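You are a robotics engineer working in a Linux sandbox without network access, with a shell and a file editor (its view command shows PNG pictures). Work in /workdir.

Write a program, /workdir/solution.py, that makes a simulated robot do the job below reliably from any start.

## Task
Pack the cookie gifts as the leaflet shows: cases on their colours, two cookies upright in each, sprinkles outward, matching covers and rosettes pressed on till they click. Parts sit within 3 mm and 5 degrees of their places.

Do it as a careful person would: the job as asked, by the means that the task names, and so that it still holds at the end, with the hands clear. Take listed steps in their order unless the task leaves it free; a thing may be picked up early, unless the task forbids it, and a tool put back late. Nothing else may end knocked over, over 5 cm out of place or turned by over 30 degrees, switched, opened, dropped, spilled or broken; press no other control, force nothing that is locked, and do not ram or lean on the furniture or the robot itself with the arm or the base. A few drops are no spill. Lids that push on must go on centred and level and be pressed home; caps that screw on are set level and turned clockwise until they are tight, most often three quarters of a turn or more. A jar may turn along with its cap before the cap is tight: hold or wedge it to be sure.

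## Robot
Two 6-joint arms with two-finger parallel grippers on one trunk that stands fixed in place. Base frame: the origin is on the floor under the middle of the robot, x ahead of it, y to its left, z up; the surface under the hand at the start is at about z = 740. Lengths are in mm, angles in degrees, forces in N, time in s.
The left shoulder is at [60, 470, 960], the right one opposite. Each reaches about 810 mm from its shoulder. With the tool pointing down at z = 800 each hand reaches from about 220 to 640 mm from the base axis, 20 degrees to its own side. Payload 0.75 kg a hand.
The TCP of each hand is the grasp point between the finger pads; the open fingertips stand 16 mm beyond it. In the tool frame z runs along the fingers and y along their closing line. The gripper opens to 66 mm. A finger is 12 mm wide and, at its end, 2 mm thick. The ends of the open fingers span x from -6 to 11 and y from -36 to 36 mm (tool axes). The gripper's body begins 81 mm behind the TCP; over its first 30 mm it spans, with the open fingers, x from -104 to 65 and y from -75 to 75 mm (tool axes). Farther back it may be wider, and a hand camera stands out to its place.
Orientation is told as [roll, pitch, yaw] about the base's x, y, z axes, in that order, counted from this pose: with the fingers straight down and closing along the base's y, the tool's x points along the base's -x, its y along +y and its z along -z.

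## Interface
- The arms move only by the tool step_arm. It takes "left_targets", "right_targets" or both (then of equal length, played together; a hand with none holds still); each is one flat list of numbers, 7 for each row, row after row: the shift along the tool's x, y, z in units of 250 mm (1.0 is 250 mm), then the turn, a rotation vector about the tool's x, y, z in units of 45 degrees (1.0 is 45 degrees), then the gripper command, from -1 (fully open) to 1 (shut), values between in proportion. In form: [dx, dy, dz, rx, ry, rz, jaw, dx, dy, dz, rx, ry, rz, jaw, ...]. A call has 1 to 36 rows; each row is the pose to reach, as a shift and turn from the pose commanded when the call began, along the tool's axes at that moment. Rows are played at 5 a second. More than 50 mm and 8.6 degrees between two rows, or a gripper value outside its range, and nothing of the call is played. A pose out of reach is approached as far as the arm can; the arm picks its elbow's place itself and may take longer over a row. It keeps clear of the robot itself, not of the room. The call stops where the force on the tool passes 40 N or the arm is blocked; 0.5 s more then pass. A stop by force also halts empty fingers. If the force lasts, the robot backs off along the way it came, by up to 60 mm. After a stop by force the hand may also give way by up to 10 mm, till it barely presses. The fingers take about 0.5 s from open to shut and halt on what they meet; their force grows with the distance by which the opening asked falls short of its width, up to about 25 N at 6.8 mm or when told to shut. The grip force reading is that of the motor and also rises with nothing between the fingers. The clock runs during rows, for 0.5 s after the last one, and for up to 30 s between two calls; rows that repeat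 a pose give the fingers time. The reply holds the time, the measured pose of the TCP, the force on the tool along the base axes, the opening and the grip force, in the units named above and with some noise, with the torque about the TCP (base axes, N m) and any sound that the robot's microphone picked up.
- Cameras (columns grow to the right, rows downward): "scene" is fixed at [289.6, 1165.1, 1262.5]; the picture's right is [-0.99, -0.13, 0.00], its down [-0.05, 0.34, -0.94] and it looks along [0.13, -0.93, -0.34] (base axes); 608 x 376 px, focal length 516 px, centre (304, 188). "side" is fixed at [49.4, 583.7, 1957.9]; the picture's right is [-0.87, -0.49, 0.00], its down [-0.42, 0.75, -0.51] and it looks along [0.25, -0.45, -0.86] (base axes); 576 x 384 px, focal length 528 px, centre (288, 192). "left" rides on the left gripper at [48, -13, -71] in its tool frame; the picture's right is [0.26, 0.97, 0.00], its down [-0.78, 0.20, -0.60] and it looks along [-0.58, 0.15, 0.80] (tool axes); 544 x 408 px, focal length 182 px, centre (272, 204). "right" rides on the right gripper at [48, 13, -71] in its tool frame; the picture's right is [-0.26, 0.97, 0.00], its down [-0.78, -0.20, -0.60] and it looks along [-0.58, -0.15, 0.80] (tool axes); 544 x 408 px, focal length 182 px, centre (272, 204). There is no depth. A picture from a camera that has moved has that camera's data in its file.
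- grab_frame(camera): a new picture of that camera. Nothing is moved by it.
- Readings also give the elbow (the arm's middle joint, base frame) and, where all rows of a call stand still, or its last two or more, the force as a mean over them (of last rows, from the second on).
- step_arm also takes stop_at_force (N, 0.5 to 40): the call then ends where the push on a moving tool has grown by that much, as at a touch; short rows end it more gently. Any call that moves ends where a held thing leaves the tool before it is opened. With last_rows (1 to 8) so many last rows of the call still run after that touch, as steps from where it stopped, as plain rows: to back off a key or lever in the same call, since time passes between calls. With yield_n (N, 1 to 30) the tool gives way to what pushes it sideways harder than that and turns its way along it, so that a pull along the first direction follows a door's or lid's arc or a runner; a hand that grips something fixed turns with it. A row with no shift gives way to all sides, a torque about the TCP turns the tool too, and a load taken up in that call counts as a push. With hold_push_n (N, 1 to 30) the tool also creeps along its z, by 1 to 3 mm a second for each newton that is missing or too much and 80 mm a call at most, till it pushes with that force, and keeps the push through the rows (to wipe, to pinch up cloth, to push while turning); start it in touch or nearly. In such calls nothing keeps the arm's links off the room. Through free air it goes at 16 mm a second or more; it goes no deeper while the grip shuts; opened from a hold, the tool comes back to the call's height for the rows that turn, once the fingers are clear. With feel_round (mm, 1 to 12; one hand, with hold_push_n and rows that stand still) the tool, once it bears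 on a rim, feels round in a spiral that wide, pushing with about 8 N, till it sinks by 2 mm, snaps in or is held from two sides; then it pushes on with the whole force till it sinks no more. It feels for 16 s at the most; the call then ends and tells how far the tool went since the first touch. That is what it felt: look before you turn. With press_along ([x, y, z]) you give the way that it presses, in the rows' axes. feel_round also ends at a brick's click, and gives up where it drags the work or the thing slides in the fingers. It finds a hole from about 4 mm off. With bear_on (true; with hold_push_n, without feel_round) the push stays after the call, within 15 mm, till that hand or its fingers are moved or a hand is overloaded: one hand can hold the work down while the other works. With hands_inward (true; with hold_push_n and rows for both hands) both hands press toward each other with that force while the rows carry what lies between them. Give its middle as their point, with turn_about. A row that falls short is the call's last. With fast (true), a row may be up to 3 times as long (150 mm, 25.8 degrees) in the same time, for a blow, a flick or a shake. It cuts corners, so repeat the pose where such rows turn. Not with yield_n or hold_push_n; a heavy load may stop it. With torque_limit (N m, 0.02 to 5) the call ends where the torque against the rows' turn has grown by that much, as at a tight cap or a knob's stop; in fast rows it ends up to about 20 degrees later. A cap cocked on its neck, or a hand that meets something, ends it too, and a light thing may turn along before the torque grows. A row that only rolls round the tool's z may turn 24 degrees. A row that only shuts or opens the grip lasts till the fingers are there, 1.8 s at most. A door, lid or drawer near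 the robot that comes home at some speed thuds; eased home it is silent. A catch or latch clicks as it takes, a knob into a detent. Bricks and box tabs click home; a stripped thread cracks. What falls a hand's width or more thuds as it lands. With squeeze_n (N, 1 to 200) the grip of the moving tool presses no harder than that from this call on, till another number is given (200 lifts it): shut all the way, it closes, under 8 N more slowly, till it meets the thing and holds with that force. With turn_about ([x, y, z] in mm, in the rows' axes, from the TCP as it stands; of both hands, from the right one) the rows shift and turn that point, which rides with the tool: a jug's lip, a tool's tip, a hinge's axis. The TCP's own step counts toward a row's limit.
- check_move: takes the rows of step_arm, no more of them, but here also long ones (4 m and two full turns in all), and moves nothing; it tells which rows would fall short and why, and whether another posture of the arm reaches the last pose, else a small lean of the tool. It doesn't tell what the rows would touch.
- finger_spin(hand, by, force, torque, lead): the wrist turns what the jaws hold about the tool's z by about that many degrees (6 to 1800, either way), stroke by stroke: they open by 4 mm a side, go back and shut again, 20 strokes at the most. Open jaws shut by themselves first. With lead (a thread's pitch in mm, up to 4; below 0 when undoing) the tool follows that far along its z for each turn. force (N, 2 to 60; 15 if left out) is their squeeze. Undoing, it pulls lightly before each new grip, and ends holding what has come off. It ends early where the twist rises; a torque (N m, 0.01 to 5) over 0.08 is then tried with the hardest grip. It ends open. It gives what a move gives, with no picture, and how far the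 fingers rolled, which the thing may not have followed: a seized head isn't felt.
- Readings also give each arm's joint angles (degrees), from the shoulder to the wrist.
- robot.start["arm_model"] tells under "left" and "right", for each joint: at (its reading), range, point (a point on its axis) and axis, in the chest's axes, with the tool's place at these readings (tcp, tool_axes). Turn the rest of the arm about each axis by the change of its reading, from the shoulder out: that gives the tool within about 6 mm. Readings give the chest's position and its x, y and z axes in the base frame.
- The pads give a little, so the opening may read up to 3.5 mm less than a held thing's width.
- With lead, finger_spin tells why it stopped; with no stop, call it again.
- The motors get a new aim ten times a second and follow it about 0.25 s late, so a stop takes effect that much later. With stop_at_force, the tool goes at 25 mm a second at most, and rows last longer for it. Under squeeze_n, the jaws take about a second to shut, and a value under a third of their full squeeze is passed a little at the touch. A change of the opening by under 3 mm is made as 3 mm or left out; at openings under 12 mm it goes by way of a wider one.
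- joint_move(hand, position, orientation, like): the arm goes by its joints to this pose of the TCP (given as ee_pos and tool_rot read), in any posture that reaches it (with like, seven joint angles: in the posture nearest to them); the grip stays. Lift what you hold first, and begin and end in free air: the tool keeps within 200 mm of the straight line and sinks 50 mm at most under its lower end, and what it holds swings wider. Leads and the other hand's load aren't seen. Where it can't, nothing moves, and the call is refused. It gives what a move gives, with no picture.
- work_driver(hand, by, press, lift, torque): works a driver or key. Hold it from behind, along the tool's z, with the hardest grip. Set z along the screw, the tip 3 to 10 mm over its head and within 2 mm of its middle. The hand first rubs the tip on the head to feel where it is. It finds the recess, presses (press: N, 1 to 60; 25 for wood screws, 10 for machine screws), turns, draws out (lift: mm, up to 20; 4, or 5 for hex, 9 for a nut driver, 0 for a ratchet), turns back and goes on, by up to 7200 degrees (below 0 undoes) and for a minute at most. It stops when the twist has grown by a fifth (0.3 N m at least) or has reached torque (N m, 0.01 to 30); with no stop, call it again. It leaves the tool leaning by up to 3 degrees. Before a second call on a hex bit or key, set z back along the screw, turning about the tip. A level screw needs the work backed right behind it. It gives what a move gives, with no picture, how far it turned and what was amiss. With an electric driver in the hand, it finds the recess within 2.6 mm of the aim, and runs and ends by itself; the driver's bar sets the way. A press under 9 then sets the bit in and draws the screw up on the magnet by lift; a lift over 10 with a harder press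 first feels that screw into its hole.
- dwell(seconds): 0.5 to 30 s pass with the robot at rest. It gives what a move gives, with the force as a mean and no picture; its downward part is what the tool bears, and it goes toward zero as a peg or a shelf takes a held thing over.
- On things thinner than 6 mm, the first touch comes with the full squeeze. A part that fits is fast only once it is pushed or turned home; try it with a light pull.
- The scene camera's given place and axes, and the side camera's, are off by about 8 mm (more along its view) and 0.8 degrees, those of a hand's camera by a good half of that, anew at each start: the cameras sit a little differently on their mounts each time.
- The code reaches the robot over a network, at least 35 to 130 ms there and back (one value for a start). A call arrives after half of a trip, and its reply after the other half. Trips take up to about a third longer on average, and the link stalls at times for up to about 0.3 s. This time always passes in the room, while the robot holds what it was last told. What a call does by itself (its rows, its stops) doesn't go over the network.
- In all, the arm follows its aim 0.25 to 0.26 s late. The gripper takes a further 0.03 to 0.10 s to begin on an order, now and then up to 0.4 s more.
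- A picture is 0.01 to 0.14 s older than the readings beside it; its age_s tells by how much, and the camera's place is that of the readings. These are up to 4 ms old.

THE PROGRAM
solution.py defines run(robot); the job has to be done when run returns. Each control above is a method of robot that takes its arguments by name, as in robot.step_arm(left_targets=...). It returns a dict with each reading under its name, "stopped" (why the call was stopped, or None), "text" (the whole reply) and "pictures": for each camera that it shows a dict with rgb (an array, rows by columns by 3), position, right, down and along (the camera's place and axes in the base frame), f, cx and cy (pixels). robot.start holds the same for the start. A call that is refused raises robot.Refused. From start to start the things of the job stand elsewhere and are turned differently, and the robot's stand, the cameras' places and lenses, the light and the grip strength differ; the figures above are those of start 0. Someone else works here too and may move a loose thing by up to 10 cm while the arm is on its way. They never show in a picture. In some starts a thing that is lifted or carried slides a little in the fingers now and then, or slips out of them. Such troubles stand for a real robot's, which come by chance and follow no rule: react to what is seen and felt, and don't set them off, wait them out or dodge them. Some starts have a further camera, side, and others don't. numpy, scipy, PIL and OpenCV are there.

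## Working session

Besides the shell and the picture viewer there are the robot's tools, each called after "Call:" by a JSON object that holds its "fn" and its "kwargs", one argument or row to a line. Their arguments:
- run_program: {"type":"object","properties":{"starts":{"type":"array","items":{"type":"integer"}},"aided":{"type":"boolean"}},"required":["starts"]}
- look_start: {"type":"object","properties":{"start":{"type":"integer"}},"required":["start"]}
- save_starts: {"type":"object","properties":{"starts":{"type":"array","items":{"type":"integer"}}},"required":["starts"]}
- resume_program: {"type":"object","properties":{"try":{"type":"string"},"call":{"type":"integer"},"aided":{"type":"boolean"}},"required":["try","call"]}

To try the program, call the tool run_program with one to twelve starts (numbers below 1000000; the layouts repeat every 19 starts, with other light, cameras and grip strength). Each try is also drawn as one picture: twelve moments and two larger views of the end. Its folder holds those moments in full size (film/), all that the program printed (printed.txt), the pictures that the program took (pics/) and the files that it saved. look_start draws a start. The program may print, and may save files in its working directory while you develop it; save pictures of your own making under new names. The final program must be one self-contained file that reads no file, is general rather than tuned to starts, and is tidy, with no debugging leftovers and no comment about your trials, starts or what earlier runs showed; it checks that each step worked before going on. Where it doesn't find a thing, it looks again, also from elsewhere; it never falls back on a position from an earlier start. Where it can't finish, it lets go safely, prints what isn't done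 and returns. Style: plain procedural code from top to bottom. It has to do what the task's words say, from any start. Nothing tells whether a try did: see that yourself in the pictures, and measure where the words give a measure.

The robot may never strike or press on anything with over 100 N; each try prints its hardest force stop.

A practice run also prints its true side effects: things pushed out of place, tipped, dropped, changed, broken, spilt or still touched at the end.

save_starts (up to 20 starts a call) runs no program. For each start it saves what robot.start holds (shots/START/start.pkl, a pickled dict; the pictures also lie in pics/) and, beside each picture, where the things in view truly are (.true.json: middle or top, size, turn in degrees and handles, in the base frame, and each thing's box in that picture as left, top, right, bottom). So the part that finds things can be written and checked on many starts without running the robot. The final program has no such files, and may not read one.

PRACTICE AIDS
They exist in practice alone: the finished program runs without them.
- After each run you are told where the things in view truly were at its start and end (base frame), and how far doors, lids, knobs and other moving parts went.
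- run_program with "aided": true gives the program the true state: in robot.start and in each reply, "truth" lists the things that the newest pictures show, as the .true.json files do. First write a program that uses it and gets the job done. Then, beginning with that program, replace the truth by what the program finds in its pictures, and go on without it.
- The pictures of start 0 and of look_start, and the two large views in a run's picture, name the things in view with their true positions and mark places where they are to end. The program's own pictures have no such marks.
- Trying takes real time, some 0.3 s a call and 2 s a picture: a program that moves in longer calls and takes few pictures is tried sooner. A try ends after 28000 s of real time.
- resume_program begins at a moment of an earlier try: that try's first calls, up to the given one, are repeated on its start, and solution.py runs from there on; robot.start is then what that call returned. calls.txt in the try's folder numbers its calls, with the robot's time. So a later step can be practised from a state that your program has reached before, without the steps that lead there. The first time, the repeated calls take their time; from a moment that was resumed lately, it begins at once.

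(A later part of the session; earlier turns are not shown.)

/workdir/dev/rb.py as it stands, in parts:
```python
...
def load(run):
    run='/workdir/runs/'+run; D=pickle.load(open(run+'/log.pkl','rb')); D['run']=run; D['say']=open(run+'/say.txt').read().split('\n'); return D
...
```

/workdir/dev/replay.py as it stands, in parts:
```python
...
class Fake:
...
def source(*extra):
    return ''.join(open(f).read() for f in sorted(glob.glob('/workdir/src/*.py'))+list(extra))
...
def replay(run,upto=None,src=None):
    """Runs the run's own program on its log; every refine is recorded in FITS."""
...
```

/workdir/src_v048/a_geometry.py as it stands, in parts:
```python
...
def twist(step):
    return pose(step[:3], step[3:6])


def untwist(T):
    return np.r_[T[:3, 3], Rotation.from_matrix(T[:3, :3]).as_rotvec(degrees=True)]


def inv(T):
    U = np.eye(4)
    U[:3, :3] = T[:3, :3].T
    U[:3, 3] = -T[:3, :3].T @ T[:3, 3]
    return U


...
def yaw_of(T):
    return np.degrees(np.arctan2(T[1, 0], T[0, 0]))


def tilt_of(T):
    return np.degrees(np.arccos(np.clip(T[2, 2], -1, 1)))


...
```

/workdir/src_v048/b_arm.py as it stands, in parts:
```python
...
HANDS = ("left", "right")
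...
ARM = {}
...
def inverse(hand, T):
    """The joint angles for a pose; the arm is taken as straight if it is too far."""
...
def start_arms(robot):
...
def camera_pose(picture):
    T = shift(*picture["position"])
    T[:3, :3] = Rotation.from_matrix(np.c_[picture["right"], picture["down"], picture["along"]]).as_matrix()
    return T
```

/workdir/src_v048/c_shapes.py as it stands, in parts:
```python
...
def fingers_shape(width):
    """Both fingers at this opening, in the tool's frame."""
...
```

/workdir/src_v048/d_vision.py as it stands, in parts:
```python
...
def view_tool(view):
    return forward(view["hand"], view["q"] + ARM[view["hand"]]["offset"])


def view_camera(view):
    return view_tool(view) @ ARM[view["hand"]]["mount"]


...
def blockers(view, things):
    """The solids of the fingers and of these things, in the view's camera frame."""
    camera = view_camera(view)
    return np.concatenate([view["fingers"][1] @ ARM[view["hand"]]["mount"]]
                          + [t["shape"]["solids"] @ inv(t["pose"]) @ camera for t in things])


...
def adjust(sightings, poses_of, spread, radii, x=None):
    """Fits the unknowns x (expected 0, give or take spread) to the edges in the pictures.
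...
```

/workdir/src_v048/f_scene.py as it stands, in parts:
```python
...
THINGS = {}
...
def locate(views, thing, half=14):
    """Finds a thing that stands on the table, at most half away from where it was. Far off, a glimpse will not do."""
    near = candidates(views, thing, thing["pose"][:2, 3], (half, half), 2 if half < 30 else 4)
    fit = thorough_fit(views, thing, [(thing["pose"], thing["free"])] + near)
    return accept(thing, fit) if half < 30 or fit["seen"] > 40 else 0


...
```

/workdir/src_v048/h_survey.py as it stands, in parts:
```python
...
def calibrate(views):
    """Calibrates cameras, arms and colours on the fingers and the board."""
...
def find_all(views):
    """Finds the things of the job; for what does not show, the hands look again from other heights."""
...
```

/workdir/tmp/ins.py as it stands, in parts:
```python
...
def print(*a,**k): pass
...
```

```bash
cd /workdir && cp tmp/final_048.py solution.py; cut -c1-220 runs/049_start134/say.txt; cat src/d_vision.py; sed -n 60,94p src/b_arm.py; sed -n 183,233p src/b_arm.py
```

```text
[30] mount 194 [ 5.2 -2.3  7.1 -0.4  0.1  0.1]
[30] mount 209 [ -2.3   4.5 -10.6  -0.4  -0.   -0.1]
[30] fit stand [546.6  96.5 749.4   0.    0.  113.3] share 0.90 col 0.99 n 2107 
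[30] fit rack 1 [ 493.9 -155.3  750.4    0.     0.    89.2] share 0.80 col 0.97 n 1035 
[30] fit rack 2 [499.6 303.6 749.6   0.    0.   89.5] share 0.78 col 0.93 n 971 
[30] fit pink case [308.3 -13.6 750.3   0.    0.   76.8] share 0.89 col 0.85 n 877 
[30] fit teal case [381.7 102.4 750.6   0.    0.  -56.2] share 0.87 col 0.79 n 1066 
[30] fit red case [360.1 204.2 750.8   0.    0.    9.5] share 0.87 col 0.68 n 841 
[30] fit teal cover [ 319.1 -339.3  750.9    0.     0.    39.1] share 0.82 col 0.98 n 502 
[30] fit red cover [ 600.8 -242.9  750.1    0.     0.   -16.5] share 0.67 col 0.90 n 744 
[30] fit pink cover [ 444.9 -354.7  749.3   -0.5    0.4   89.3] share 0.64 col 0.87 n 527 
[30] fit rosette 1 [353.7 345.7 748.9   0.    0.  -16.4] share 0.67 col 0.91 n 286 
[30] fit rosette 2 [632.3 338.  745.6   0.    0.   20.2] share 0.64 col 0.80 n 416 
[30] fit rosette 3 [650.9 461.4 744.2   6.6  13.5  15.7] share 0.64 col 0.64 n 334 
[30] left [ 0.03 -0.22 -0.11 -1.95 -1.87 -2.05] [ 46.44  -7.88 -63.39 -31.75 -24.35  72.32]
[30] right [-1.59 -0.29 -0.12  2.24  1.85  1.07] [ 51.4   12.25 -82.46 -25.86 -33.71 100.61]
[30] board [467.6  74.8 748. ] -1
[30] stand [547.1  96.5 749.4] 113
[30] rack 1 [ 494.5 -155.8  750.4] 89
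[30] rack 2 [499.9 303.9 749.6] 89
[30] pink case [308.5 -13.5 750.3] 77
[30] red case [360.3 204.4 750.8] 9
[30] teal case [381.9 102.5 750.6] -56
[30] cookie 1 [ 530.4 -156.3  755.4] 89
[30] cookie 2 [ 494.5 -155.8  755.4] 89
[30] cookie 3 [ 458.5 -155.3  755.4] 89
[30] cookie 4 [535.9 303.6 754.6] 89
[30] cookie 5 [499.9 303.9 754.6] 89
[30] cookie 6 [463.9 304.2 754.6] 89
[30] pink cover [ 444.9 -354.7  749.3] 89
[30] red cover [ 600.8 -242.9  750.1] -16
[30] teal cover [ 319.1 -339.3  750.9] 39
[30] rosette 1 [353.7 345.7 748.9] -16
[30] rosette 2 [632.3 338.  745.6] 20
[30] rosette 3 [650.9 461.4 744.2] 17
[30] ROUTE 19 ['pink case', 'red case', 'teal case']
[30] FETCH pink case right cost 5 lean 6 [ 339.01 -223.67] 77
[33] fit pink case [ 1.8 -0.4 -1.7  0.   0.   0.1] share 0.99 col 0.88 n 204 
[35] fit pink case [-0.   0.1  0.5  0.   0.  -0. ] share 0.99 col 0.78 n 204 
[38] closed 49.6 12.0
[40] held [ 0.2  0.1 -0.5 -0.  -0.5  0.2] share 0.94 col 0.65 n 187 w 49.6
[42] held [-0.   0.1 -0.  -0.   0.1  0.1] share 0.93 col 0.65 n 187 w 49.6
[46] fit pink case [-0.6  0.2  0.6 -0.   0.  -0.1] share 1.00 col 0.84 n 204 
[46] ROUTE 19 ['red case', 'teal case']
[46] FETCH red case left cost 5 lean 0 [344.99 276.29] 9
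[50] fit red case [-0.1 -0.7 -2.   0.   0.  -0. ] share 0.91 col 0.46 n 204 
[52] fit red case [ 0.1 -0.2  0.5  0.   0.   0.2] share 0.91 col 0.27 n 204 
[55] closed 49.6 11.5
[57] held [-0.3 -0.1 -0.4  0.  -0.   0. ] share 0.85 col 0.21 n 187 w 49.6
[59] held [ 0.1 -0.1  0.1  0.  -0.1  0.1] share 0.85 col 0.20 n 187 w 49.6
[63] fit red case [-0.   0.1  0.3  0.   0.  -0.1] share 0.92 col 0.51 n 204 
[63] ROUTE 19 ['teal case']
[63] FETCH teal case left cost 11 lean 6 [346.67 416.28] 4
[66] fit teal case [ 1.7 -0.1 -1.5  0.   0.  -0.1] share 0.97 col 0.75 n 204 
[68] fit teal case [ 0.2 -0.1  0.   0.   0.   0.1] share 0.90 col 0.68 n 191 
[71] closed 49.6 11.6
[73] held [ 0.6  0.1 -0.2 -0.  -0.5 -0.1] share 0.80 col 0.53 n 187 w 49.6
[75] held [ 0.   0.1  0.1  0.   0.2 -0.1] share 0.87 col 0.48 n 187 w 49.6
[79] fit teal case [-0.5 -0.2  0.3  0.   0.  -0. ] share 0.96 col 0.73 n 204 
[79] ROUTE 19 []
[79] SLIDE left stand lean 5 19 19
[82] fit stand [-0.5  0.   0.3  0.   0.  -0. ] share 0.89 col 0.98 n 372 
[84] fit stand [-0.3  0.   0.7  0.   0.   0. ] share 0.91 col 0.99 n 328 
[88] closed 19.0 26.2
[90] slid [-1.3 -6.2  2.1 -0.4 -0.1  2.3]
[90]      true [0. 0. 0.] yaw 0.0 tilt 0
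[94] fit stand [ 0.6 -1.1  1.4  0.   0.   1. ] share 0.92 col 0.99 n 374 
[94] [[  -1.      0.      0.02  261.05]
 [   0.      1.     -0.   -491.38]
 [  -0.02   -0.     -1.   1003.96]
 [   0.      0.      0.      1.  ]]
[94] [{'name': 'gift display stand', 'centre': [352.0, 4.0, 758.0], 'size': [290.0, 84.0, 20.0], 'yaw': 94.0, 'tilt': 0, 'foot_top_z': [748.0, 768.0]}, {'name': 'pink cookie case', 'centre': [339.0, -223.0, 760.0], 'size


# ---------------------------------------------------------------- fitting shapes to pictures

BOARD_COLOUR = np.array([200.0, 165.0, 120.0])


def look(hand):
    """A new view from this hand's camera."""
    arm = ARM[hand]
    picture = ROBOT["link"].grab_frame(camera=hand)["pictures"][hand]
    return dict(hand=hand, q=arm["q"],
                image=np.asarray(picture["rgb"], np.float32) * arm["gain"].astype(np.float32),
                focal=picture["f"], centre=np.array([picture["cx"], picture["cy"]]) - 0.5,
                fingers=fingers_shape(arm["width"]))


def view_tool(view):
    return forward(view["hand"], view["q"] + ARM[view["hand"]]["offset"])


def view_camera(view):
    return view_tool(view) @ ARM[view["hand"]]["mount"]


def project(view, points):
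    return points[..., :2] / np.maximum(points[..., 2:], 1e-3) * view["focal"] + view["centre"]


def in_picture(view, points, margin=3):
    pixels = project(view, points)
    size = np.array(view["image"].shape[1::-1])
    return (points[..., 2] > 15) & np.all((pixels > margin) & (pixels < size - 1 - margin), -1)


def hidden(points, solids):
    """Which points (camera frame) lie behind one of the solids (planes in the camera frame)."""
    slope = np.tensordot(points, solids[..., :3], (1, 2))
    reach = -(solids[..., 3] + 0.1) / np.where(abs(slope) < 1e-9, 1e-9, slope)
    enter = np.where(slope < 0, reach, 0).max(2, initial=0)
    leave = np.where(slope < 0, 1, reach).min(2, initial=1)
    return (enter < leave).any(1)


def blockers(view, things):
    """The solids of the fingers and of these things, in the view's camera frame."""
    camera = view_camera(view)
    return np.concatenate([view["fingers"][1] @ ARM[view["hand"]]["mount"]]
                          + [t["shape"]["solids"] @ inv(t["pose"]) @ camera for t in things])


def finger_mask(view):
    if "mask" not in view:
        height, width = view["image"].shape[:2]
        grid = np.stack(np.meshgrid(np.arange(1.5, width, 4), np.arange(1.5, height, 4)), -1)
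        rays = np.c_[(grid.reshape(-1, 2) - view["centre"]) / view["focal"], np.ones(grid.size // 2)]
        mask = hidden(rays * 500, blockers(view, [])).reshape(grid.shape[:2])
        view["mask"] = cv2.resize(mask.astype(np.float32), (width, height))
    return view["mask"]


def sample(image, pixels):
    pixels = pixels.astype(np.float32)
    return cv2.remap(image, pixels[..., 0], pixels[..., 1], cv2.INTER_LINEAR, borderMode=cv2.BORDER_REPLICATE)


def outline(view, form, seen, solids):
    """The visible edge points of a shape at a pose in the camera frame: numbers, pixels, normals."""
    points = carry(seen, form["points"])
    along, inward = form["along"] @ seen[:3, :3].T, form["inward"] @ seen[:3, :3].T
    smooth = ~along.any(1)
    along[smooth] = np.cross(inward[smooth], unit(points[smooth]))
    ids = np.flatnonzero(in_picture(view, points) & (~smooth | (abs(np.sum(inward * unit(points), 1)) < 0.09)))
    ids = ids[~hidden(points[ids], np.concatenate([solids, form["solids"] @ inv(seen)]))]
    pixels = project(view, points[ids])
    along, inward = (project(view, points[ids] + 0.1 * way[ids]) - pixels for way in (along, inward))
    normals = unit(along[:, ::-1] * (-1, 1))
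    return ids, pixels, normals * np.where(np.sum(inward * normals, 1) < 0, -1, 1)[:, None]


def find_edges(view, contrast, pixels, normals, radius):
    """How far along each normal the best matching edge lies; NaN where there is none."""
    step = max(0.5, radius / 16)
    count = int(round(radius / step)) + 2
    offsets = np.arange(-count, count + 1) * step
    spots = pixels[:, None] + offsets[:, None] * normals[:, None]
    across = normals[:, None, ::-1] * (-1, 1) * max(1, step)
    values = sum(sample(view["image"], spots + k * across) for k in (-1, 0, 1)) / 3
    change = values[:, 4:] - values[:, :-4]
    strength = np.where(contrast.any(1)[:, None], np.sum(change * contrast[:, None], 2), 0.58 * norm(change))
    strength /= values.mean((1, 2))[:, None] + 25
    if radius > 12 and view.get("masked", True):
        covered = sample(finger_mask(view), spots)
        strength *= (covered[:, 4:] + covered[:, :-4]) < 0.01
    low, mid, high, offsets = strength[:, :-2], strength[:, 1:-1], strength[:, 2:], offsets[3:-3]
    peaks = np.where((mid > low) & (mid >= high) & (mid > 0.06), np.minimum(mid, 0.35), 0)
    best = np.arange(len(pixels)), np.argmax(peaks * np.exp(-0.85 * (offsets / radius) ** 2), 1)
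    between = (low[best] - high[best]) / np.minimum(low[best] - 2 * mid[best] + high[best], -1e-9)
    return np.where(peaks[best] > 0, offsets[best[1]] + 0.5 * step * between, np.nan)


def match(view, form, seen, solids, radius):
    """Edge offsets of a shape (pixels), and how they change with a twist of the shape."""
    ids, pixels, normals = outline(view, form, seen, solids)
    if not len(ids):
        return np.zeros(0), np.zeros((0, 6))
    points = carry(seen, form["points"][ids])
    pull = np.c_[normals, -np.sum(normals * points[:, :2], 1) / points[:, 2]] * view["focal"] / points[:, 2:]
    pull = pull @ seen[:3, :3]
    return (find_edges(view, form["contrast"][ids], pixels, normals, radius),
            np.c_[pull, np.radians(np.cross(form["points"][ids], pull))])


def adjust(sightings, poses_of, spread, radii, x=None):
    """Fits the unknowns x (expected 0, give or take spread) to the edges in the pictures.

    sightings lists (view, shape, hiding solids); poses_of(x) gives each shape's pose in its camera's
    frame. Returns x, and for each sighting how many edge points fit and how many are in view.
    """
    x = np.zeros(len(spread)) if x is None else x.copy()
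    prior = np.diag(1 / np.square(spread))
    for radius in radii:
        poses = np.array(poses_of(x))
        steps = np.array([np.linalg.inv(poses) @ poses_of(x + 0.01 * e) for e in np.eye(len(x))])
        chain = np.concatenate([steps[..., :3, 3], np.degrees(steps[..., [2, 0, 1], [1, 2, 0]])], -1) / 0.01
        found = [match(view, form, seen, solids, radius) for (view, form, solids), seen in zip(sightings, poses)]
        offsets = np.concatenate([f[0] for f in found])
        slopes = np.concatenate([f[1] @ chain[:, k].T for k, f in enumerate(found)])
        good, step = ~np.isnan(offsets), np.zeros(len(x))
        for scale in radius * np.array([0.6, 0.4, 0.25, 0.18]):
            rest = offsets[good] - slopes[good] @ step
            weighed = slopes[good].T / (1 + (rest / scale) ** 2) ** 2 / (2.5 * scale) ** 2
            step = np.linalg.solve(weighed @ slopes[good] + prior, weighed @ offsets[good] - prior @ x)
        x += step
    fits = [(np.sum(abs(f[0] - f[1] @ chain[:, k].T @ step) < 1.0), len(f[0])) for k, f in enumerate(found)]
    return x, np.array(fits)


# ---------------------------------------------------------------- calibration

def calibrate_mount(hand, views):
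    """Finds the camera's true place on the hand from the fingers, which stand out in the mean of all views."""
    view = dict(views[0], image=np.mean([v["image"] for v in views], 0), masked=False)
    form, given = view["fingers"][0], ARM[hand]["given_mount"]
    spread = np.array([3, 3, 6, 0.35, 0.35, 0.35])
    sighting, results = [(view, form, form["solids"])], []
    for place in itertools.product((-4.0, 0.0, 4.0), (-4, 0, 4), (-12, -4, 4, 12)):
        start = np.r_[place, 0, 0, 0]
        x, fits = adjust(sighting, lambda x: [inv(given @ twist(x))], spread, (24, 12, 6, 3, 2.5), start)
        results.append((fits[0, 0], list(x)))
    ARM[hand]["mount"] = ARM[hand]["finger_mount"] = given @ twist(max(results)[1])
    say('mount', max(results)[0], np.round(max(results)[1], 1))  #dbg


def nudged(thing, step):
    """The thing's pose after a small step in its free directions."""
    full = np.zeros(6)
    full[thing["free"]] = step
    return thing["pose"] @ twist(full)


def calibrate_arms(views, things, radii, slack):
    """Fits the joint offsets of both arms and the poses of these things to all views at once."""
    arm_spread = np.array([1.5, 1.5, 1.5, 3, 3, 3, 0.3, 0.3, 0.3, 0.15, 0.15, 0.15])
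    spread = np.concatenate([arm_spread, arm_spread] + [np.array(slack)[t["free"]] for t in things])
    cuts = np.cumsum([12, 12] + [len(t["free"]) for t in things])[:-1]
    sightings = [(v, t["shape"], blockers(v, [o for o in things if o is not t])) for v in views for t in things]

    def poses_of(x):
        parts = np.split(x, cuts)
        arms = dict(zip(HANDS, parts))
        places = [nudged(t, step) for t, step in zip(things, parts[2:])]
        cameras = [forward(v["hand"], v["q"] + arms[v["hand"]][:6]) @ ARM[v["hand"]]["finger_mount"]
                   @ twist(arms[v["hand"]][6:]) for v in views]
        return [inv(camera) @ place for camera in cameras for place in places]

    x = np.zeros(len(spread))
    for k, hand in enumerate(HANDS):
        x[12 * k:12 * k + 12] = np.r_[ARM[hand]["offset"], untwist(inv(ARM[hand]["finger_mount"]) @ ARM[hand]["mount"])]
    parts = np.split(adjust(sightings, poses_of, spread, radii, x)[0], cuts)
    for hand, part in zip(HANDS, parts):
        ARM[hand].update(offset=part[:6], mount=ARM[hand]["finger_mount"] @ twist(part[6:]))
    for thing, step in zip(things, parts[2:]):
        thing["pose"] = nudged(thing, step)


def board_colour(view, board):
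    """The colour of the board's lit parts in this view."""
    grid = np.stack(np.meshgrid(np.arange(-160, 161, 8), np.arange(-420, 421, 8), 0), -1).reshape(-1, 3)
    points = carry(inv(view_camera(view)) @ board["pose"], grid)
    pixels = project(view, points[in_picture(view, points)])[None]
    colours = sample(view["image"], pixels)[0][sample(finger_mask(view), pixels)[0] < 0.01]
    return np.median(colours[colours[:, 0] >= np.percentile(colours[:, 0], 40)], 0)
def take_readings(reply):
    ROBOT["heard"] += str(reply.get("heard", ""))
    for hand in HANDS:
        T = shift(*reply[hand + "_ee_pos"])
        T[:3, :3] = Rotation.from_euler("xyz", reply[hand + "_tool_rot"], degrees=True).as_matrix()
        ARM[hand].update(q=inverse(hand, T @ DOWN), width=float(reply[hand + "_width"]),
                         grip=float(reply[hand + "_grip_force"]))
    return reply


def tool_pose(hand):
    """Where the tool truly is: the motors' readings with the calibrated offsets."""
    return forward(hand, ARM[hand]["q"] + ARM[hand]["offset"])


def joint_lag(hand, q):
    """By how much an aim has to lead each joint: for its load, and for its friction."""
    upper, fore = np.sin(np.radians([q[1] + ELBOW_BEND, q[1] + q[2]]))
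    out = np.sin(np.radians(q[1] + q[2] + q[4]))
    load = upper + 0.8 * fore + 0.15 * out
    sag = np.array([0.0, -0.85 * load, -0.43 * fore, 0.0, 0.45 * out, 0.0])
    return sag + ARM[hand]["sag"], np.array([0.12, 0.06 + 0.54 * abs(load), 0.37, 0.07, 0.17, 0.13])


def restate_aim(hand):
    """Commands the present pose outright, so that the pose that rows count from is known."""
    arm = ARM[hand]
    T = forward(hand, arm["q"] + joint_lag(hand, arm["q"])[0])
    angles = Rotation.from_matrix((T @ DOWN)[:3, :3]).as_euler("xyz", degrees=True)
    arm.update(aim=T, aim_known=False)
    with contextlib.suppress(ROBOT["link"].Refused):
        take_readings(ROBOT["link"].joint_move(hand=hand, position=T[:3, 3].tolist(), orientation=angles.tolist()))
        arm["aim_known"] = True


def settle(hand, goal, point, tolerance=0.5):
    """Brings a point of the tool to its place in the goal pose. The wrist, which sticks least, does the rest."""
    arm = ARM[hand]

    def miss(q):
        T = forward(hand, q + arm["offset"])
        return np.r_[carry(goal, point) - carry(T, point), 0.5 * untwist(goal @ inv(T))[5]]

    for _ in range(3):
        move(hand, goal, stride=10)
        if norm(miss(arm["q"])[:2]) < 2.5 and abs(miss(arm["q"])[2]) < 1.5:
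            break
    aim = np.r_[(arm["q"] + joint_lag(hand, arm["q"])[0])[:3], inverse(hand, arm["aim"])[3:]]
    for attempt in range(4):
        error, slopes = numeric_jacobian(lambda q: miss(q)[[0, 1, 3]], arm["q"])
        if norm(error) < tolerance and attempt > 0:
            break
        step = np.clip(-np.linalg.solve(slopes[:, 3:], error), -1.5, 1.5)
        sag, friction = (part[3:] for part in joint_lag(hand, arm["q"]))
        lead = aim[3:] - arm["q"][3:] - sag
        slack = np.sign(step) * np.clip(np.sign(step) * lead, friction, friction + 0.25)
        aim[3:] = arm["q"][3:] + sag + step + np.where(abs(step) > 0.08, slack, 0)
        play(hand, [aim, aim])
    return miss(arm["q"])[:3]


def relax(hand):
    """Takes the aim back to where the tool is, so that it pushes no more."""
    play(hand, [ARM[hand]["q"] + joint_lag(hand, ARM[hand]["q"])[0]])


def set_jaw(hand, opening, **options):
    ARM[hand]["jaw"] = float(np.clip(opening, 0, OPEN))
    return play(hand, [inverse(hand, ARM[hand]["aim"])], **options)


def start_arms(robot):
    ROBOT.update(link=robot, heard="", upset=False)
    for hand in HANDS:
        ARM[hand] = dict(offset=np.zeros(6), sag=np.zeros(6), gain=np.ones(3), jaw=OPEN)
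    take_readings(robot.start)
    for hand in HANDS:
        ARM[hand]["given_mount"] = inv(tool_pose(hand)) @ camera_pose(robot.start["pictures"][hand])
        ARM[hand]["mount"] = ARM[hand]["given_mount"]
        restate_aim(hand)


def camera_pose(picture):
    T = shift(*picture["position"])
    T[:3, :3] = Rotation.from_matrix(np.c_[picture["right"], picture["down"], picture["along"]]).as_matrix()
    return T
```

```bash
cd /workdir && cat > tmp/c134.py <<'E'
exec(open('dev/replay.py').read()); exec(source())
def say(*a): print(*a)
def pics(run):
    fs=sorted([f for f in glob.glob(f'runs/{run}/pics/*.json') if 'true' not in f and f.split('_')[-1][:-5] in HANDS],key=lambda f:int(os.path.basename(f).split('_')[0]))
    return fs
def views_from(run,given,first=2,count=12):
    V=[]
    for f in pics(run)[first:first+count]:
        j=json.load(open(f)); h=f.split('_')[-1][:-5]
        V.append(dict(hand=h,q=inverse(h,camera_pose(j)@inv(given[h])),image=cv2.imread(f[:-5]+'.png')[...,::-1].astype(np.float32)*ARM[h]['gain'].astype(np.float32),focal=j['f'],centre=np.array([j['cx'],j['cy']])-.5,fingers=fingers_shape(66.0),file=f))
    return V
def fresh(ref):
    F=Fake('/workdir/runs/'+ref); start_arms(F); THINGS.clear()
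    return {h:ARM[h]['given_mount'] for h in HANDS}
if __name__=='__main__':
    given=fresh('049_start134')
    V=views_from('048_start134',given)
    calibrate(V)
    for h in HANDS: print(h,ARM[h]['offset'],untwist(ARM[h]['mount']),ARM[h]['gain'])
    print(THINGS['board']['pose'][:3,3],yaw_of(THINGS['board']['pose']))
    for v in V: print(v['file'][-14:],adjust([(v,THINGS['board']['shape'],blockers(v,[]))],lambda x:[inv(view_camera(v))@THINGS['board']['pose']],np.array([1.]),(2.5,))[1])
    find_all(V)
    for h in HANDS: print(h,ARM[h]['offset'],untwist(ARM[h]['mount']))
    for t in THINGS.values(): print(t['name'],t['pose'][:3,3].round(1),round(yaw_of(t['pose'])))
E
time python tmp/c134.py; sed -n 60,96p src/h_survey.py
```

```text
mount 194 [ 5.2 -2.3  7.2 -0.4  0.2  0.1]
mount 210 [ -2.4   4.6 -10.5  -0.4  -0.   -0.1]
left [-0.06 -0.07 -0.27 -1.8  -1.82 -2.2 ] [ 46.39  -8.03 -63.51 -31.64 -24.48  72.29] [0.92 0.88 0.79]
right [-1.43 -0.13 -0.33  2.01  1.8   1.19] [ 51.42  12.18 -82.32 -25.82 -33.68 100.59] [0.81 0.79 0.7 ]
[468.31  74.22 748.  ] -0.6557939620510007
/007_left.json [[90 95]]
/010_left.json [[101 112]]
/012_left.json [[60 65]]
/015_left.json [[81 88]]
/017_left.json [[61 72]]
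/020_left.json [[ 86 103]]
025_right.json [[68 75]]
028_right.json [[69 91]]
030_right.json [[46 49]]
033_right.json [[64 77]]
035_right.json [[84 98]]
038_right.json [[109 122]]
fit stand [547.4  95.9 750.3   0.    0.  113.4] share 0.88 col 1.00 n 2101 
fit rack 1 [ 495.1 -155.2  750.8    0.     0.    89.1] share 0.77 col 0.97 n 1029 
fit rack 2 [500.4 303.4 749.6   0.    0.   89.5] share 0.77 col 0.94 n 956 
fit pink case [309.2 -14.7 749.6   0.    0.   76.9] share 0.81 col 0.81 n 868 
fit teal case [382.6 102.1 751.3   0.    0.  -56.1] share 0.82 col 0.77 n 1076 
fit red case [360.7 203.8 750.2   0.    0.    9.6] share 0.86 col 0.68 n 841 
fit teal cover [ 319.1 -340.1  750.9    0.     0.    38.9] share 0.82 col 0.98 n 502 
fit red cover [ 601.6 -243.6  750.2    0.     0.   -16.1] share 0.68 col 0.91 n 763 
fit pink cover [ 444.8 -355.5  749.7   -0.4    0.8   89.2] share 0.65 col 0.89 n 520 
fit rosette 1 [354.2 344.9 748.5   0.    0.  -17.8] share 0.65 col 0.90 n 276 
fit rosette 2 [632.2 337.5 747.    0.    0.    5.6] share 0.64 col 0.80 n 421 
fit rosette 3 [651.8 460.6 743.9   3.3  13.7  11.5] share 0.59 col 0.66 n 331 
left [-0.09 -0.18 -0.17 -1.78 -1.83 -2.17] [ 46.35  -8.08 -63.55 -31.59 -24.52  72.29]
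right [-1.64 -0.24 -0.31  2.11  2.    1.13] [ 51.74  12.43 -82.33 -25.83 -33.59 100.57]
board [468.  74. 748.] -1
stand [547.2  95.5 750.3] 113
rack 1 [ 494.7 -156.4  750.8] 89
rack 2 [500.4 303.2 749.6] 89
pink case [308.6 -13.8 749.6] 77
red case [360.7 203.8 750.2] 10
teal case [382.4 101.8 751.3] -56
cookie 1 [ 530.7 -157.   755.8] 89
cookie 2 [ 494.7 -156.4  755.8] 89
cookie 3 [ 458.7 -155.7  755.8] 89
cookie 4 [536.4 302.9 754.6] 89
cookie 5 [500.4 303.2 754.6] 89
cookie 6 [464.4 303.5 754.6] 89
pink cover [ 444.8 -355.5  749.7] 89
red cover [ 601.6 -243.6  750.2] -16
teal cover [ 319.1 -340.1  750.9] 39
rosette 1 [354.2 344.9 748.5] -18
rosette 2 [632.2 337.5 747. ] 6
rosette 3 [651.8 460.6 743.9] 12
def find_anywhere(views, *things):
    """Finds things on the whole table. Of two that look alike, the one that fits better is placed first."""
    for thing in things:
        thing["sure"] = False
    for thing in sorted(things, key=lambda t: -fit_anywhere(views, t)["score"]) if len(things) > 1 else things:
        fit = fit_anywhere(views, thing)
        if not accept(thing, fit) and fit["score"] > 0.8:
            closer = look_over(fit["pose"][:3, 3])
            accept(thing, thorough_fit(closer, thing, candidates(closer, thing, fit["pose"][:2, 3], (40, 40), 3)))
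    return all(thing["sure"] for thing in things)


def find_all(views):
    """Finds the things of the job; for what does not show, the hands look again from other heights."""
    lifts = [-60, 40]

    def find(kind, *entries):
        things = [add_thing(name, kind, form, np.eye(4), colour) for name, form, colour in entries]
        while not find_anywhere(views, *things) and lifts:
            views.extend(survey(lifts.pop(0)))
        for thing in things:
            if not thing["sure"]:
                print(f"The {THINGS.pop(thing['name'])['name']} is not to be found.")

    find("stand", ("stand", stand_shape(), None))
    for k in (1, 2):
        find("rack", (f"rack {k}", rack_shape(full=True), None))
    find("case", *((colour + " case", case_shape(colour), colour) for colour in COLOURS))
    calibrate_arms(views, list(THINGS.values()), (8, 5, 3, 2.5, 2.5), (10, 10, 0.01, 3, 3, 5))
    for k, (rack, seat) in enumerate(itertools.product(of_kind("rack"), SLOTS["rack"])):
        facing = rack["pose"] @ spin(z=180 * (rack["pose"][0, 1] > 0))      # the near face is looked at first
        add_thing(f"cookie {k + 1}", "cookie", cookie_shape(), facing @ seat, base=rack["name"])
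        rack["shape"] = rack_shape()
    find("cover", *((colour + " cover", cover_shape(colour), colour) for colour in COLOURS))
    for k in (1, 2, 3):
        find("rosette", (f"rosette {k}", rosette_shape(), None))

real	0m17.074s
user	0m18.141s
sys	0m0.216s
```

```bash
cd /workdir && cat > tmp/c134b.py <<'E'
__name__='x'; exec(open('tmp/c134.py').read())
given=fresh('049_start134')
V=views_from('048_start134',given)
_s=say
def say(*a): pass
calibrate(V); find_all(V)
say=_s
pickle.dump((ARM,THINGS),open('tmp/s134.pkl','wb'))
W=views_from('048_start134',given,14,14)
case=THINGS['pink case']
for v in W:
    T=view_tool(v); print(v['file'][-14:],T[:3,3].round(1),'lean %.1f'%(180-tilt_of(T)),round(yaw_of(T)),v['q'].round(1))
    c=dict(case); THINGS['pink case']=c; locate([v],c); print('     ',c['pose'][:3,3].round(1),round(yaw_of(c['pose']))); THINGS['pink case']=case
print('049')
for v in views_from('049_start134',given,14,3):
    T=view_tool(v); print(v['file'][-14:],T[:3,3].round(1),'lean %.1f'%(180-tilt_of(T)),round(yaw_of(T)),v['q'].round(1))
E
time python tmp/c134b.py; sed -n 60,180p src/f_scene.py
```

```text
042_right.json [315.6 -24.6 812. ] lean 5.7 -104 [ 60.8  38.8  80.9   1.   53.8 -19.9]
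fit pink case [ 2.7 -1.1 -0.7  0.   0.   0.4] share 0.93 col 0.91 n 204 
      [310.3 -11.5 749. ] 77
048_right.json [316.3   5.8 806.3] lean 6.4 -103 [ 63.5  53.2  54.4  -2.6  77.3 -16.4]
fit pink case [ 2.2 -1.3 -0.1  0.   0.   0.3] share 0.97 col 0.89 n 188 
      [310.4 -12.  749.5] 77
051_right.json [313.4  -1.6 775.9] lean 6.7 -103 [ 63.4  54.2  58.6  -2.6  72.4 -16.2]
fit pink case [ 2.4 -1.2 -0.2  0.   0.   0.3] share 0.99 col 0.80 n 188 
      [310.4 -11.7 749.4] 77
064_right.json [312.8  -4.8 902.4] lean 4.4 162 [62.8 35.5 68.3 -1.2 70.4 78.1]
fit pink case [ 1.5 -1.1 -0.9  0.   0.   0.3] share 0.95 col 0.83 n 218 
      [310.  -12.6 748.8] 77
068_right.json [314.7  -3.7 902. ] lean 4.3 -119 [62.7 36.  67.5 -1.2 70.8 -1.7]
fit pink case [ 1.8 -1.  -0.6  0.   0.   0.3] share 0.97 col 0.89 n 217 
      [310.  -12.3 749. ] 77
071_right.json [313.   -3.2 903.1] lean 4.3 -38 [ 62.8  36.   67.4  -1.   71.1 -81.8]
fit pink case [ 2.1 -0.8 -0.8  0.   0.   0.3] share 0.93 col 0.84 n 219 
      [309.9 -11.9 748.9] 77
075_right.json [316.5 -19.1 805.6] lean 1.2 -104 [ 61.7  44.2  71.9  -1.3  63.4 -17.8]
fit pink case [ 2.6 -1.1 -0.5  0.   0.   0.3] share 0.95 col 0.91 n 204 
      [310.4 -11.5 749.2] 77
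077_right.json [312.  -17.4 777.1] lean 1.1 -103 [ 62.2  46.7  73.   -1.2  59.6 -17.7]
fit pink case [ 3.  -1.3 -0.4  0.   0.   0.4] share 0.99 col 0.72 n 204 
      [310.6 -11.2 749.2] 77
/091_left.json [307.6  -1.  917.5] lean 5.0 38 [-62.2  34.8  66.3   1.9  76.   82.2]
fit pink case [-1.7 -1.2 -0.1  0.   0.   0.6] share 0.87 col 0.79 n 204 
      [309.4 -15.8 749.5] 77
/094_left.json [307.3  -0.7 918. ] lean 4.9 117 [-62.3  34.8  66.3   2.1  76.2   2.2]
fit pink case [-1.  -1.3  0.6  0.   0.   0.3] share 0.92 col 0.76 n 222 
      [309.7 -15.1 750.3] 77
/098_left.json [305.2  -1.  919. ] lean 5.2 -163 [-62.5  34.4  66.8   1.9  75.8 -77.8]
fit pink case [-1.3 -1.1 -0.8  0.   0.   0.5] share 0.91 col 0.73 n 218 
      [309.5 -15.3 748.9] 77
103_right.json [318.4 -15.  808.6] lean 1.3 -103 [ 61.7  44.6  70.4  -1.   64.3 -18.2]
fit pink case [ 2.6 -1.4 -0.5  0.   0.   0.3] share 0.92 col 0.91 n 204 
      [310.6 -11.6 749.1] 77
109_right.json [313.1  -9.  806.7] lean 5.8 -103 [ 62.   41.4  77.2   0.7  54.7 -19.1]
fit pink case [ 2.7 -1.3 -0.5  0.   0.   0.4] share 0.99 col 0.85 n 204 
      [310.5 -11.5 749.1] 77
111_right.json [314.9  -4.6 779.6] lean 6.0 -103 [ 62.   44.9  76.2   1.   52.  -19.3]
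fit pink case [ 2.9 -1.2 -0.6  0.   0.   0.3] share 0.98 col 0.76 n 191 
      [310.5 -11.2 749. ] 77
049
042_right.json [309.5 -17.5 827.5] lean 5.8 -103 [ 62.2  37.6  79.8  -0.4  55.5 -18.2]
045_right.json [310.6 -12.3 797.5] lean 6.0 -103 [ 62.3  41.3  79.3   0.1  52.2 -18.8]
051_right.json [313.   -7.7 804.1] lean 6.4 -104 [ 62.3  41.3  77.9   0.1  53.1 -18.1]
def assembly(thing):
    """One shape for the thing's whole family. In the stand's shade, white and icing are just pale."""
    shaded = dict(white="pale", icing="pale") if root_of(thing)["kind"] == "stand" else {}
    parts = [(t["shape"], inv(thing["pose"]) @ t["pose"]) for t in family(thing)]
    form = dict(thing["shape"], patches=[], points=np.concatenate([carry(T, f["points"]) for f, T in parts]),
                contrast=np.concatenate([f["contrast"] for f, _ in parts]),
                solids=np.concatenate([f["solids"] @ inv(T) for f, T in parts]))
    for key in ("along", "inward"):
        form[key] = np.concatenate([f[key] @ T[:3, :3].T for f, T in parts])
    for k, (part, T) in enumerate(parts):
        for colour, z, x, y in part["patches"]:
            spot = carry(T, (x, y, z))
            spots_above = [carry(inv(U), spot) for _, U in parts[k + 1:]]
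            if not any(np.all(abs(s[:2]) < f["high"][:2] + 2) for s, (f, _) in zip(spots_above, parts[k + 1:])):
                form["patches"].append((shaded.get(colour, colour), round(spot[2]), *spot[:2]))
    return form


def footprint(thing, place):
    return carry(place, box(*(2 * thing["shape"]["high"][:2]), 0, 0))


def on_board(thing, place, margin=0.0):
    spots = carry(inv(THINGS["board"]["pose"]), footprint(thing, place))[:, :2]
    return bool(np.all(abs(spots) < np.array(BOARD_SIZE) / 2 - margin))


def over_board(place, margin):
    """Whether what falls from this place lands on the board."""
    return bool(np.all(abs(carry(inv(THINGS["board"]["pose"]), place[:3, 3])[:2]) < np.array(BOARD_SIZE) / 2 - margin))


def resting(thing, place):
    """The ways (pose, free directions) in which a thing may lie there: flat, or tipped over the board's edge."""
    flat, board = level(*place[:2, 3], BOARD_Z, yaw_of(place)), THINGS["board"]["pose"]
    local = carry(inv(board), flat[:3, 3])[:2]
    axis = np.argmax(abs(local) - np.array(BOARD_SIZE) / 2)
    beyond, outward = abs(local[axis]) - BOARD_SIZE[axis] / 2, board[:3, axis] * np.sign(local[axis])
    if beyond < -8 or thing["kind"] not in LOOSE:
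        return [(flat, FLAT)]
    extent = max((footprint(thing, flat) - flat[:3, 3]) @ outward) if thing["kind"] != "rosette" else 15.0
    hinge = shift(*(flat[:3, 3] - beyond * outward))
    angle = np.degrees(np.arctan2(BOARD_Z - TABLE_Z, max(extent + beyond, 15)))
    ways = [(flat, FLAT)] if beyond < 8 else []
    if beyond < extent + 6:
        ways.append((hinge @ pose(turn=np.cross((0, 0, angle), outward)) @ inv(hinge) @ flat, ANY_WAY))
    if beyond > extent - 6:
        ways.append((shift(z=TABLE_Z - BOARD_Z) @ flat, ANY_WAY))
    return ways


def best_fit(views, thing, starts, possible=None, **how):
    """The best of the fits that begin at these (pose, free directions), scored by edges and colours together."""
    form, rest = assembly(thing), others(*family(thing))
    fitter = refine_disc if thing["kind"] == "disc" and "held" not in thing else refine
    fits = [dict(pose=thing["pose"], free=thing["free"], share=0, colour=0, seen=0, score=0)]
    for start, free in starts:
        fit = fitter(views, dict(shape=form, pose=start, free=free), rest, **how)
        fit.update(free=free, colour=colour_share(views, form, fit["pose"], rest))
        fit["score"] = (fit["share"] + fit["colour"]) * min(1, fit["seen"] / (20 * len(views))) ** 0.5
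        taken = any(t["kind"] == thing["kind"] and t["sure"] and apart(t["pose"], fit["pose"])[0] < 15 for t in rest)
        if not taken and (possible is None or possible(thing, fit["pose"])):
            fits.append(fit)
    return max(fits, key=lambda f: f["score"])


def convincing(fit):
    return fit["score"] > FAIR and fit["share"] > 0.42


def thorough_fit(views, thing, starts, **how):
    """The best fit; unless that is a very good one, fits that begin all round it have their chance as well."""
    fit = best_fit(views, thing, starts, **how)
    if fit["share"] < 0.9:
        ring = [spin(z=way) @ shift(4.5) @ spin(z=-way) for way in range(0, 360, 60)]
        starts = [(fit["pose"] @ step @ spin(z=turn), fit["free"]) for step in ring for turn in start_turns(thing)]
        fit = max(fit, best_fit(views, thing, starts, **how), key=lambda f: f["score"])
    return fit


def start_turns(thing):
    return (0, 15, -15) if thing["kind"] == "rosette" else (0,)


def unclaimed(thing, place):
    """Whether nothing else is known to be at this place."""
    known = [t for t in others(*family(thing)) if t["sure"] and "held" not in t]
    middle = (0, 0, min(thing["shape"]["high"][2] / 2, 8))
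    return distance_to(carry(place, [middle]), known) > 0.6 * middle[2]


def candidates(views, thing, centre, half, count):
    """Where near the centre the thing may lie, as (pose, free directions)."""
    form = assembly(thing)
    places = likely_places(views, form, centre, half, turned_round(form, BOARD_Z), count + 8)
    places = [place for place in places if unclaimed(thing, resting(thing, place)[-1][0])]
    return [way for place in places[:count] for turn in start_turns(thing)
            for way in resting(thing, place @ spin(z=turn))]


def accept(thing, fit):
    """Takes over a convincing fit and returns its score, else 0. The thing's frame turns as little as it can."""
    say('fit', thing['name'], *((untwist(inv(thing['pose'])@fit['pose']@spin(z=wrap(yaw_of(fit["pose"]) - yaw_of(thing["pose"]),thing['shape']['period'])-yaw_of(fit["pose"]) + yaw_of(thing["pose"]))).round(1), 'share %.2f col %.2f n %d'%(fit['share'],fit['colour'],fit['seen'])) if 'pose' in fit else ()), '' if convincing(fit) else 'BAD')  #dbg
    if not convincing(fit):
        return 0
    turned = yaw_of(inv(thing["pose"]) @ fit["pose"])
    relocate(thing, fit["pose"] @ spin(z=wrap(turned, thing["shape"]["period"]) - turned))
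    thing.update(free=fit["free"], sure=True)
    return fit["score"]


def root_of(thing):
    return root_of(THINGS[thing["base"]]) if thing["base"] else thing


def locate(views, thing, half=14):
    """Finds a thing that stands on the table, at most half away from where it was. Far off, a glimpse will not do."""
    near = candidates(views, thing, thing["pose"][:2, 3], (half, half), 2 if half < 30 else 4)
    fit = thorough_fit(views, thing, [(thing["pose"], thing["free"])] + near)
    return accept(thing, fit) if half < 30 or fit["seen"] > 40 else 0

real	0m19.240s
user	0m20.294s
sys	0m0.314s
```

```bash
cd /workdir && sed -n 196,217p src/c_shapes.py; cat > tmp/c134c.py <<'E'
__name__='x'; exec(open('tmp/c134.py').read())
given=fresh('049_start134')
for run in ('048_start134','049_start134'):
  V=[v for v in views_from(run,given) if v['hand']=='right']
  for w in (66.0,65.7,66.3):
    view=dict(V[0],image=np.mean([v['image'] for v in V],0),masked=False,fingers=fingers_shape(w))
    form,g=view['fingers'][0],given['right']
    res=[]
    for place in itertools.product((-4.0, 0.0, 4.0), (-4, 0, 4), (-12, -4, 4, 12)):
        x, fits = adjust([(view,form,form['solids'])], lambda x: [inv(g @ twist(x))], np.array([3, 3, 6, 0.35, 0.35, 0.35]), (24, 12, 6, 3, 2.5), np.r_[place,0,0,0])
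        res.append((int(fits[0,0]),int(fits[0,1]),x[:3].round(0).tolist()))
    res.sort(reverse=True); print(run,w,sum(r[0]>190 for r in res),res[:2],[r for r in res if r[0]<190][:3])
cv2.imwrite('tmp/m.png',view['image'][...,::-1])
D=pickle.load(open('runs/049_start134/log.pkl','rb'))
print([(r.get('right_width'),r.get('left_width')) for n,k,r in D['log'][:30] if n=='step_arm'])
E
time python tmp/c134c.py; head -30 runs/049_start134/calls.txt | tr '\n' ';'; cat runs/048_start134/pics/000_right.json runs/049_start134/pics/000_right.json
```

```text
FINGER_EDGES = (((8.39, 0.21, 16.39), (2.96, 0.08, 16.15), (0, 0, -1)),
                ((-2.87, 0.48, 12.15), (-21.48, 5.62, -39.94), (1, 0, 0)),
                ((9.16, 4.53, 11.36), (16.2, 19.17, -22.88), (-1, 0, 0)),
                ((8.27, 0.71, -21.99), (9.45, 6.65, -40.72), (1, 0, 0)),
                ((1.77, 6.15, -55.92), (12.71, 7.67, -55.52), (0, 0, -1)),
                ((-18.6, 7.77, -59.09), (-18.65, 7.8, -63.67), (1, 0, 0)))
FINGER_HULL = np.array([(-3.5, -0.3, 17), (9.5, -0.3, 17), (-3.5, 3.5, 17), (9.5, 3.5, 17),
                        (-34, 7, -66), (22, 7, -66), (-34, 44, -66), (29, 44, -66), (-9, 0.2, -22), (9, 0.2, -22)])
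TIPS = shift(3, 0, 16)                              # the middle between the fingertips, in the tool's frame


def fingers_shape(width):
    """Both fingers at this opening, in the tool's frame."""
    edges, solids = [], []
    for s in (-1, 1):
        flip, half = np.array([1, s, 1]), np.array([0, width / 2, 0])
        for a, b, inward in FINGER_EDGES:
            edges += line((a + half) * flip, (b + half) * flip, inward, "dark", 1.2)
        solids.append((FINGER_HULL + half) * flip)
    return shape(edges), shape(edges, solids)["solids"]
048_start134 66.0 3 [(210, 224, [-2.0, 5.0, -11.0]), (210, 224, [-2.0, 5.0, -11.0])] [(157, 210, [-1.0, -1.0, 8.0]), (157, 210, [-1.0, -1.0, 8.0]), (157, 209, [-1.0, -1.0, 8.0])]
048_start134 65.7 1 [(211, 224, [-2.0, 5.0, -10.0]), (156, 209, [-1.0, -1.0, 8.0])] [(156, 209, [-1.0, -1.0, 8.0]), (136, 224, [1.0, 1.0, 1.0]), (136, 224, [1.0, 1.0, 1.0])]
048_start134 66.3 1 [(207, 224, [-2.0, 5.0, -11.0]), (160, 210, [-1.0, -1.0, 8.0])] [(160, 210, [-1.0, -1.0, 8.0]), (160, 210, [-1.0, -1.0, 8.0]), (158, 210, [-1.0, -1.0, 8.0])]
049_start134 66.0 2 [(210, 224, [-2.0, 5.0, -11.0]), (210, 224, [-2.0, 5.0, -11.0])] [(159, 210, [-1.0, -1.0, 8.0]), (158, 210, [-1.0, -1.0, 8.0]), (157, 210, [-1.0, -1.0, 8.0])]
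049_start134 65.7 1 [(211, 224, [-2.0, 5.0, -10.0]), (153, 209, [-1.0, -1.0, 9.0])] [(153, 209, [-1.0, -1.0, 9.0]), (136, 224, [1.0, 1.0, 1.0]), (136, 224, [1.0, 1.0, 1.0])]
049_start134 66.3 0 [(160, 210, [-1.0, -1.0, 8.0]), (160, 210, [-1.0, -1.0, 8.0])] [(160, 210, [-1.0, -1.0, 8.0]), (160, 210, [-1.0, -1.0, 8.0]), (158, 210, [-1.0, -1.0, 8.0])]
[(66.1, 66.1), (66.1, 66.1), (66.1, 66.1), (66.1, 66.1), (66.1, 66.1), (66.1, 66.1), (66.1, 66.1), (66.1, 66.1), (66.1, 66.1), (66.1, 66.1), (66.1, 66.1), (66.1, 66.1), (66.1, 66.1), (66.1, 66.1), (66.1, 66.1), (66.1, 66.1)]
1 0.8 s joint_move;2 1.7 s joint_move;3 2.5 s step_arm;4 5.6 s step_arm;5 8.6 s step_arm;6 8.7 s grab_frame;7 12.4 s step_arm;8 12.7 s grab_frame;9 15.2 s step_arm;10 15.3 s grab_frame;11 18.3 s step_arm;12 18.5 s grab_frame;13 22.8 s step_arm;14 22.9 s grab_frame;15 25.1 s step_arm;16 25.3 s grab_frame;17 26.1 s step_arm;18 31.4 s step_arm;19 36.0 s step_arm;20 36.1 s grab_frame;21 39.8 s step_arm;22 39.9 s grab_frame;23 42.4 s step_arm;24 42.5 s grab_frame;25 45.5 s step_arm;26 45.7 s grab_frame;27 49.9 s step_arm;28 50.0 s grab_frame;29 52.3 s step_arm;30 52.5 s grab_frame;{"position": [263.0, -153.9, 1124.6], "right": [0.2517, 0.9677, -0.0134], "down": [0.7827, -0.1954, 0.5909], "along": [0.5692, -0.1592, -0.8066], "f": 182.5, "cx": 272.0, "cy": 204.0, "age_s": 0.048}{"position": [263.0, -153.9, 1124.6], "right": [0.2517, 0.9677, -0.0134], "down": [0.7827, -0.1954, 0.5909], "along": [0.5692, -0.1592, -0.8066], "f": 182.5, "cx": 272.0, "cy": 204.0, "age_s": 0.048}[ WARN:0@1.781] global loadsave.cpp:1063 imwrite_ Unsupported depth image for selected encoder is fallbacked to CV_8U.

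real	0m1.947s
user	0m2.079s
sys	0m0.064s
```

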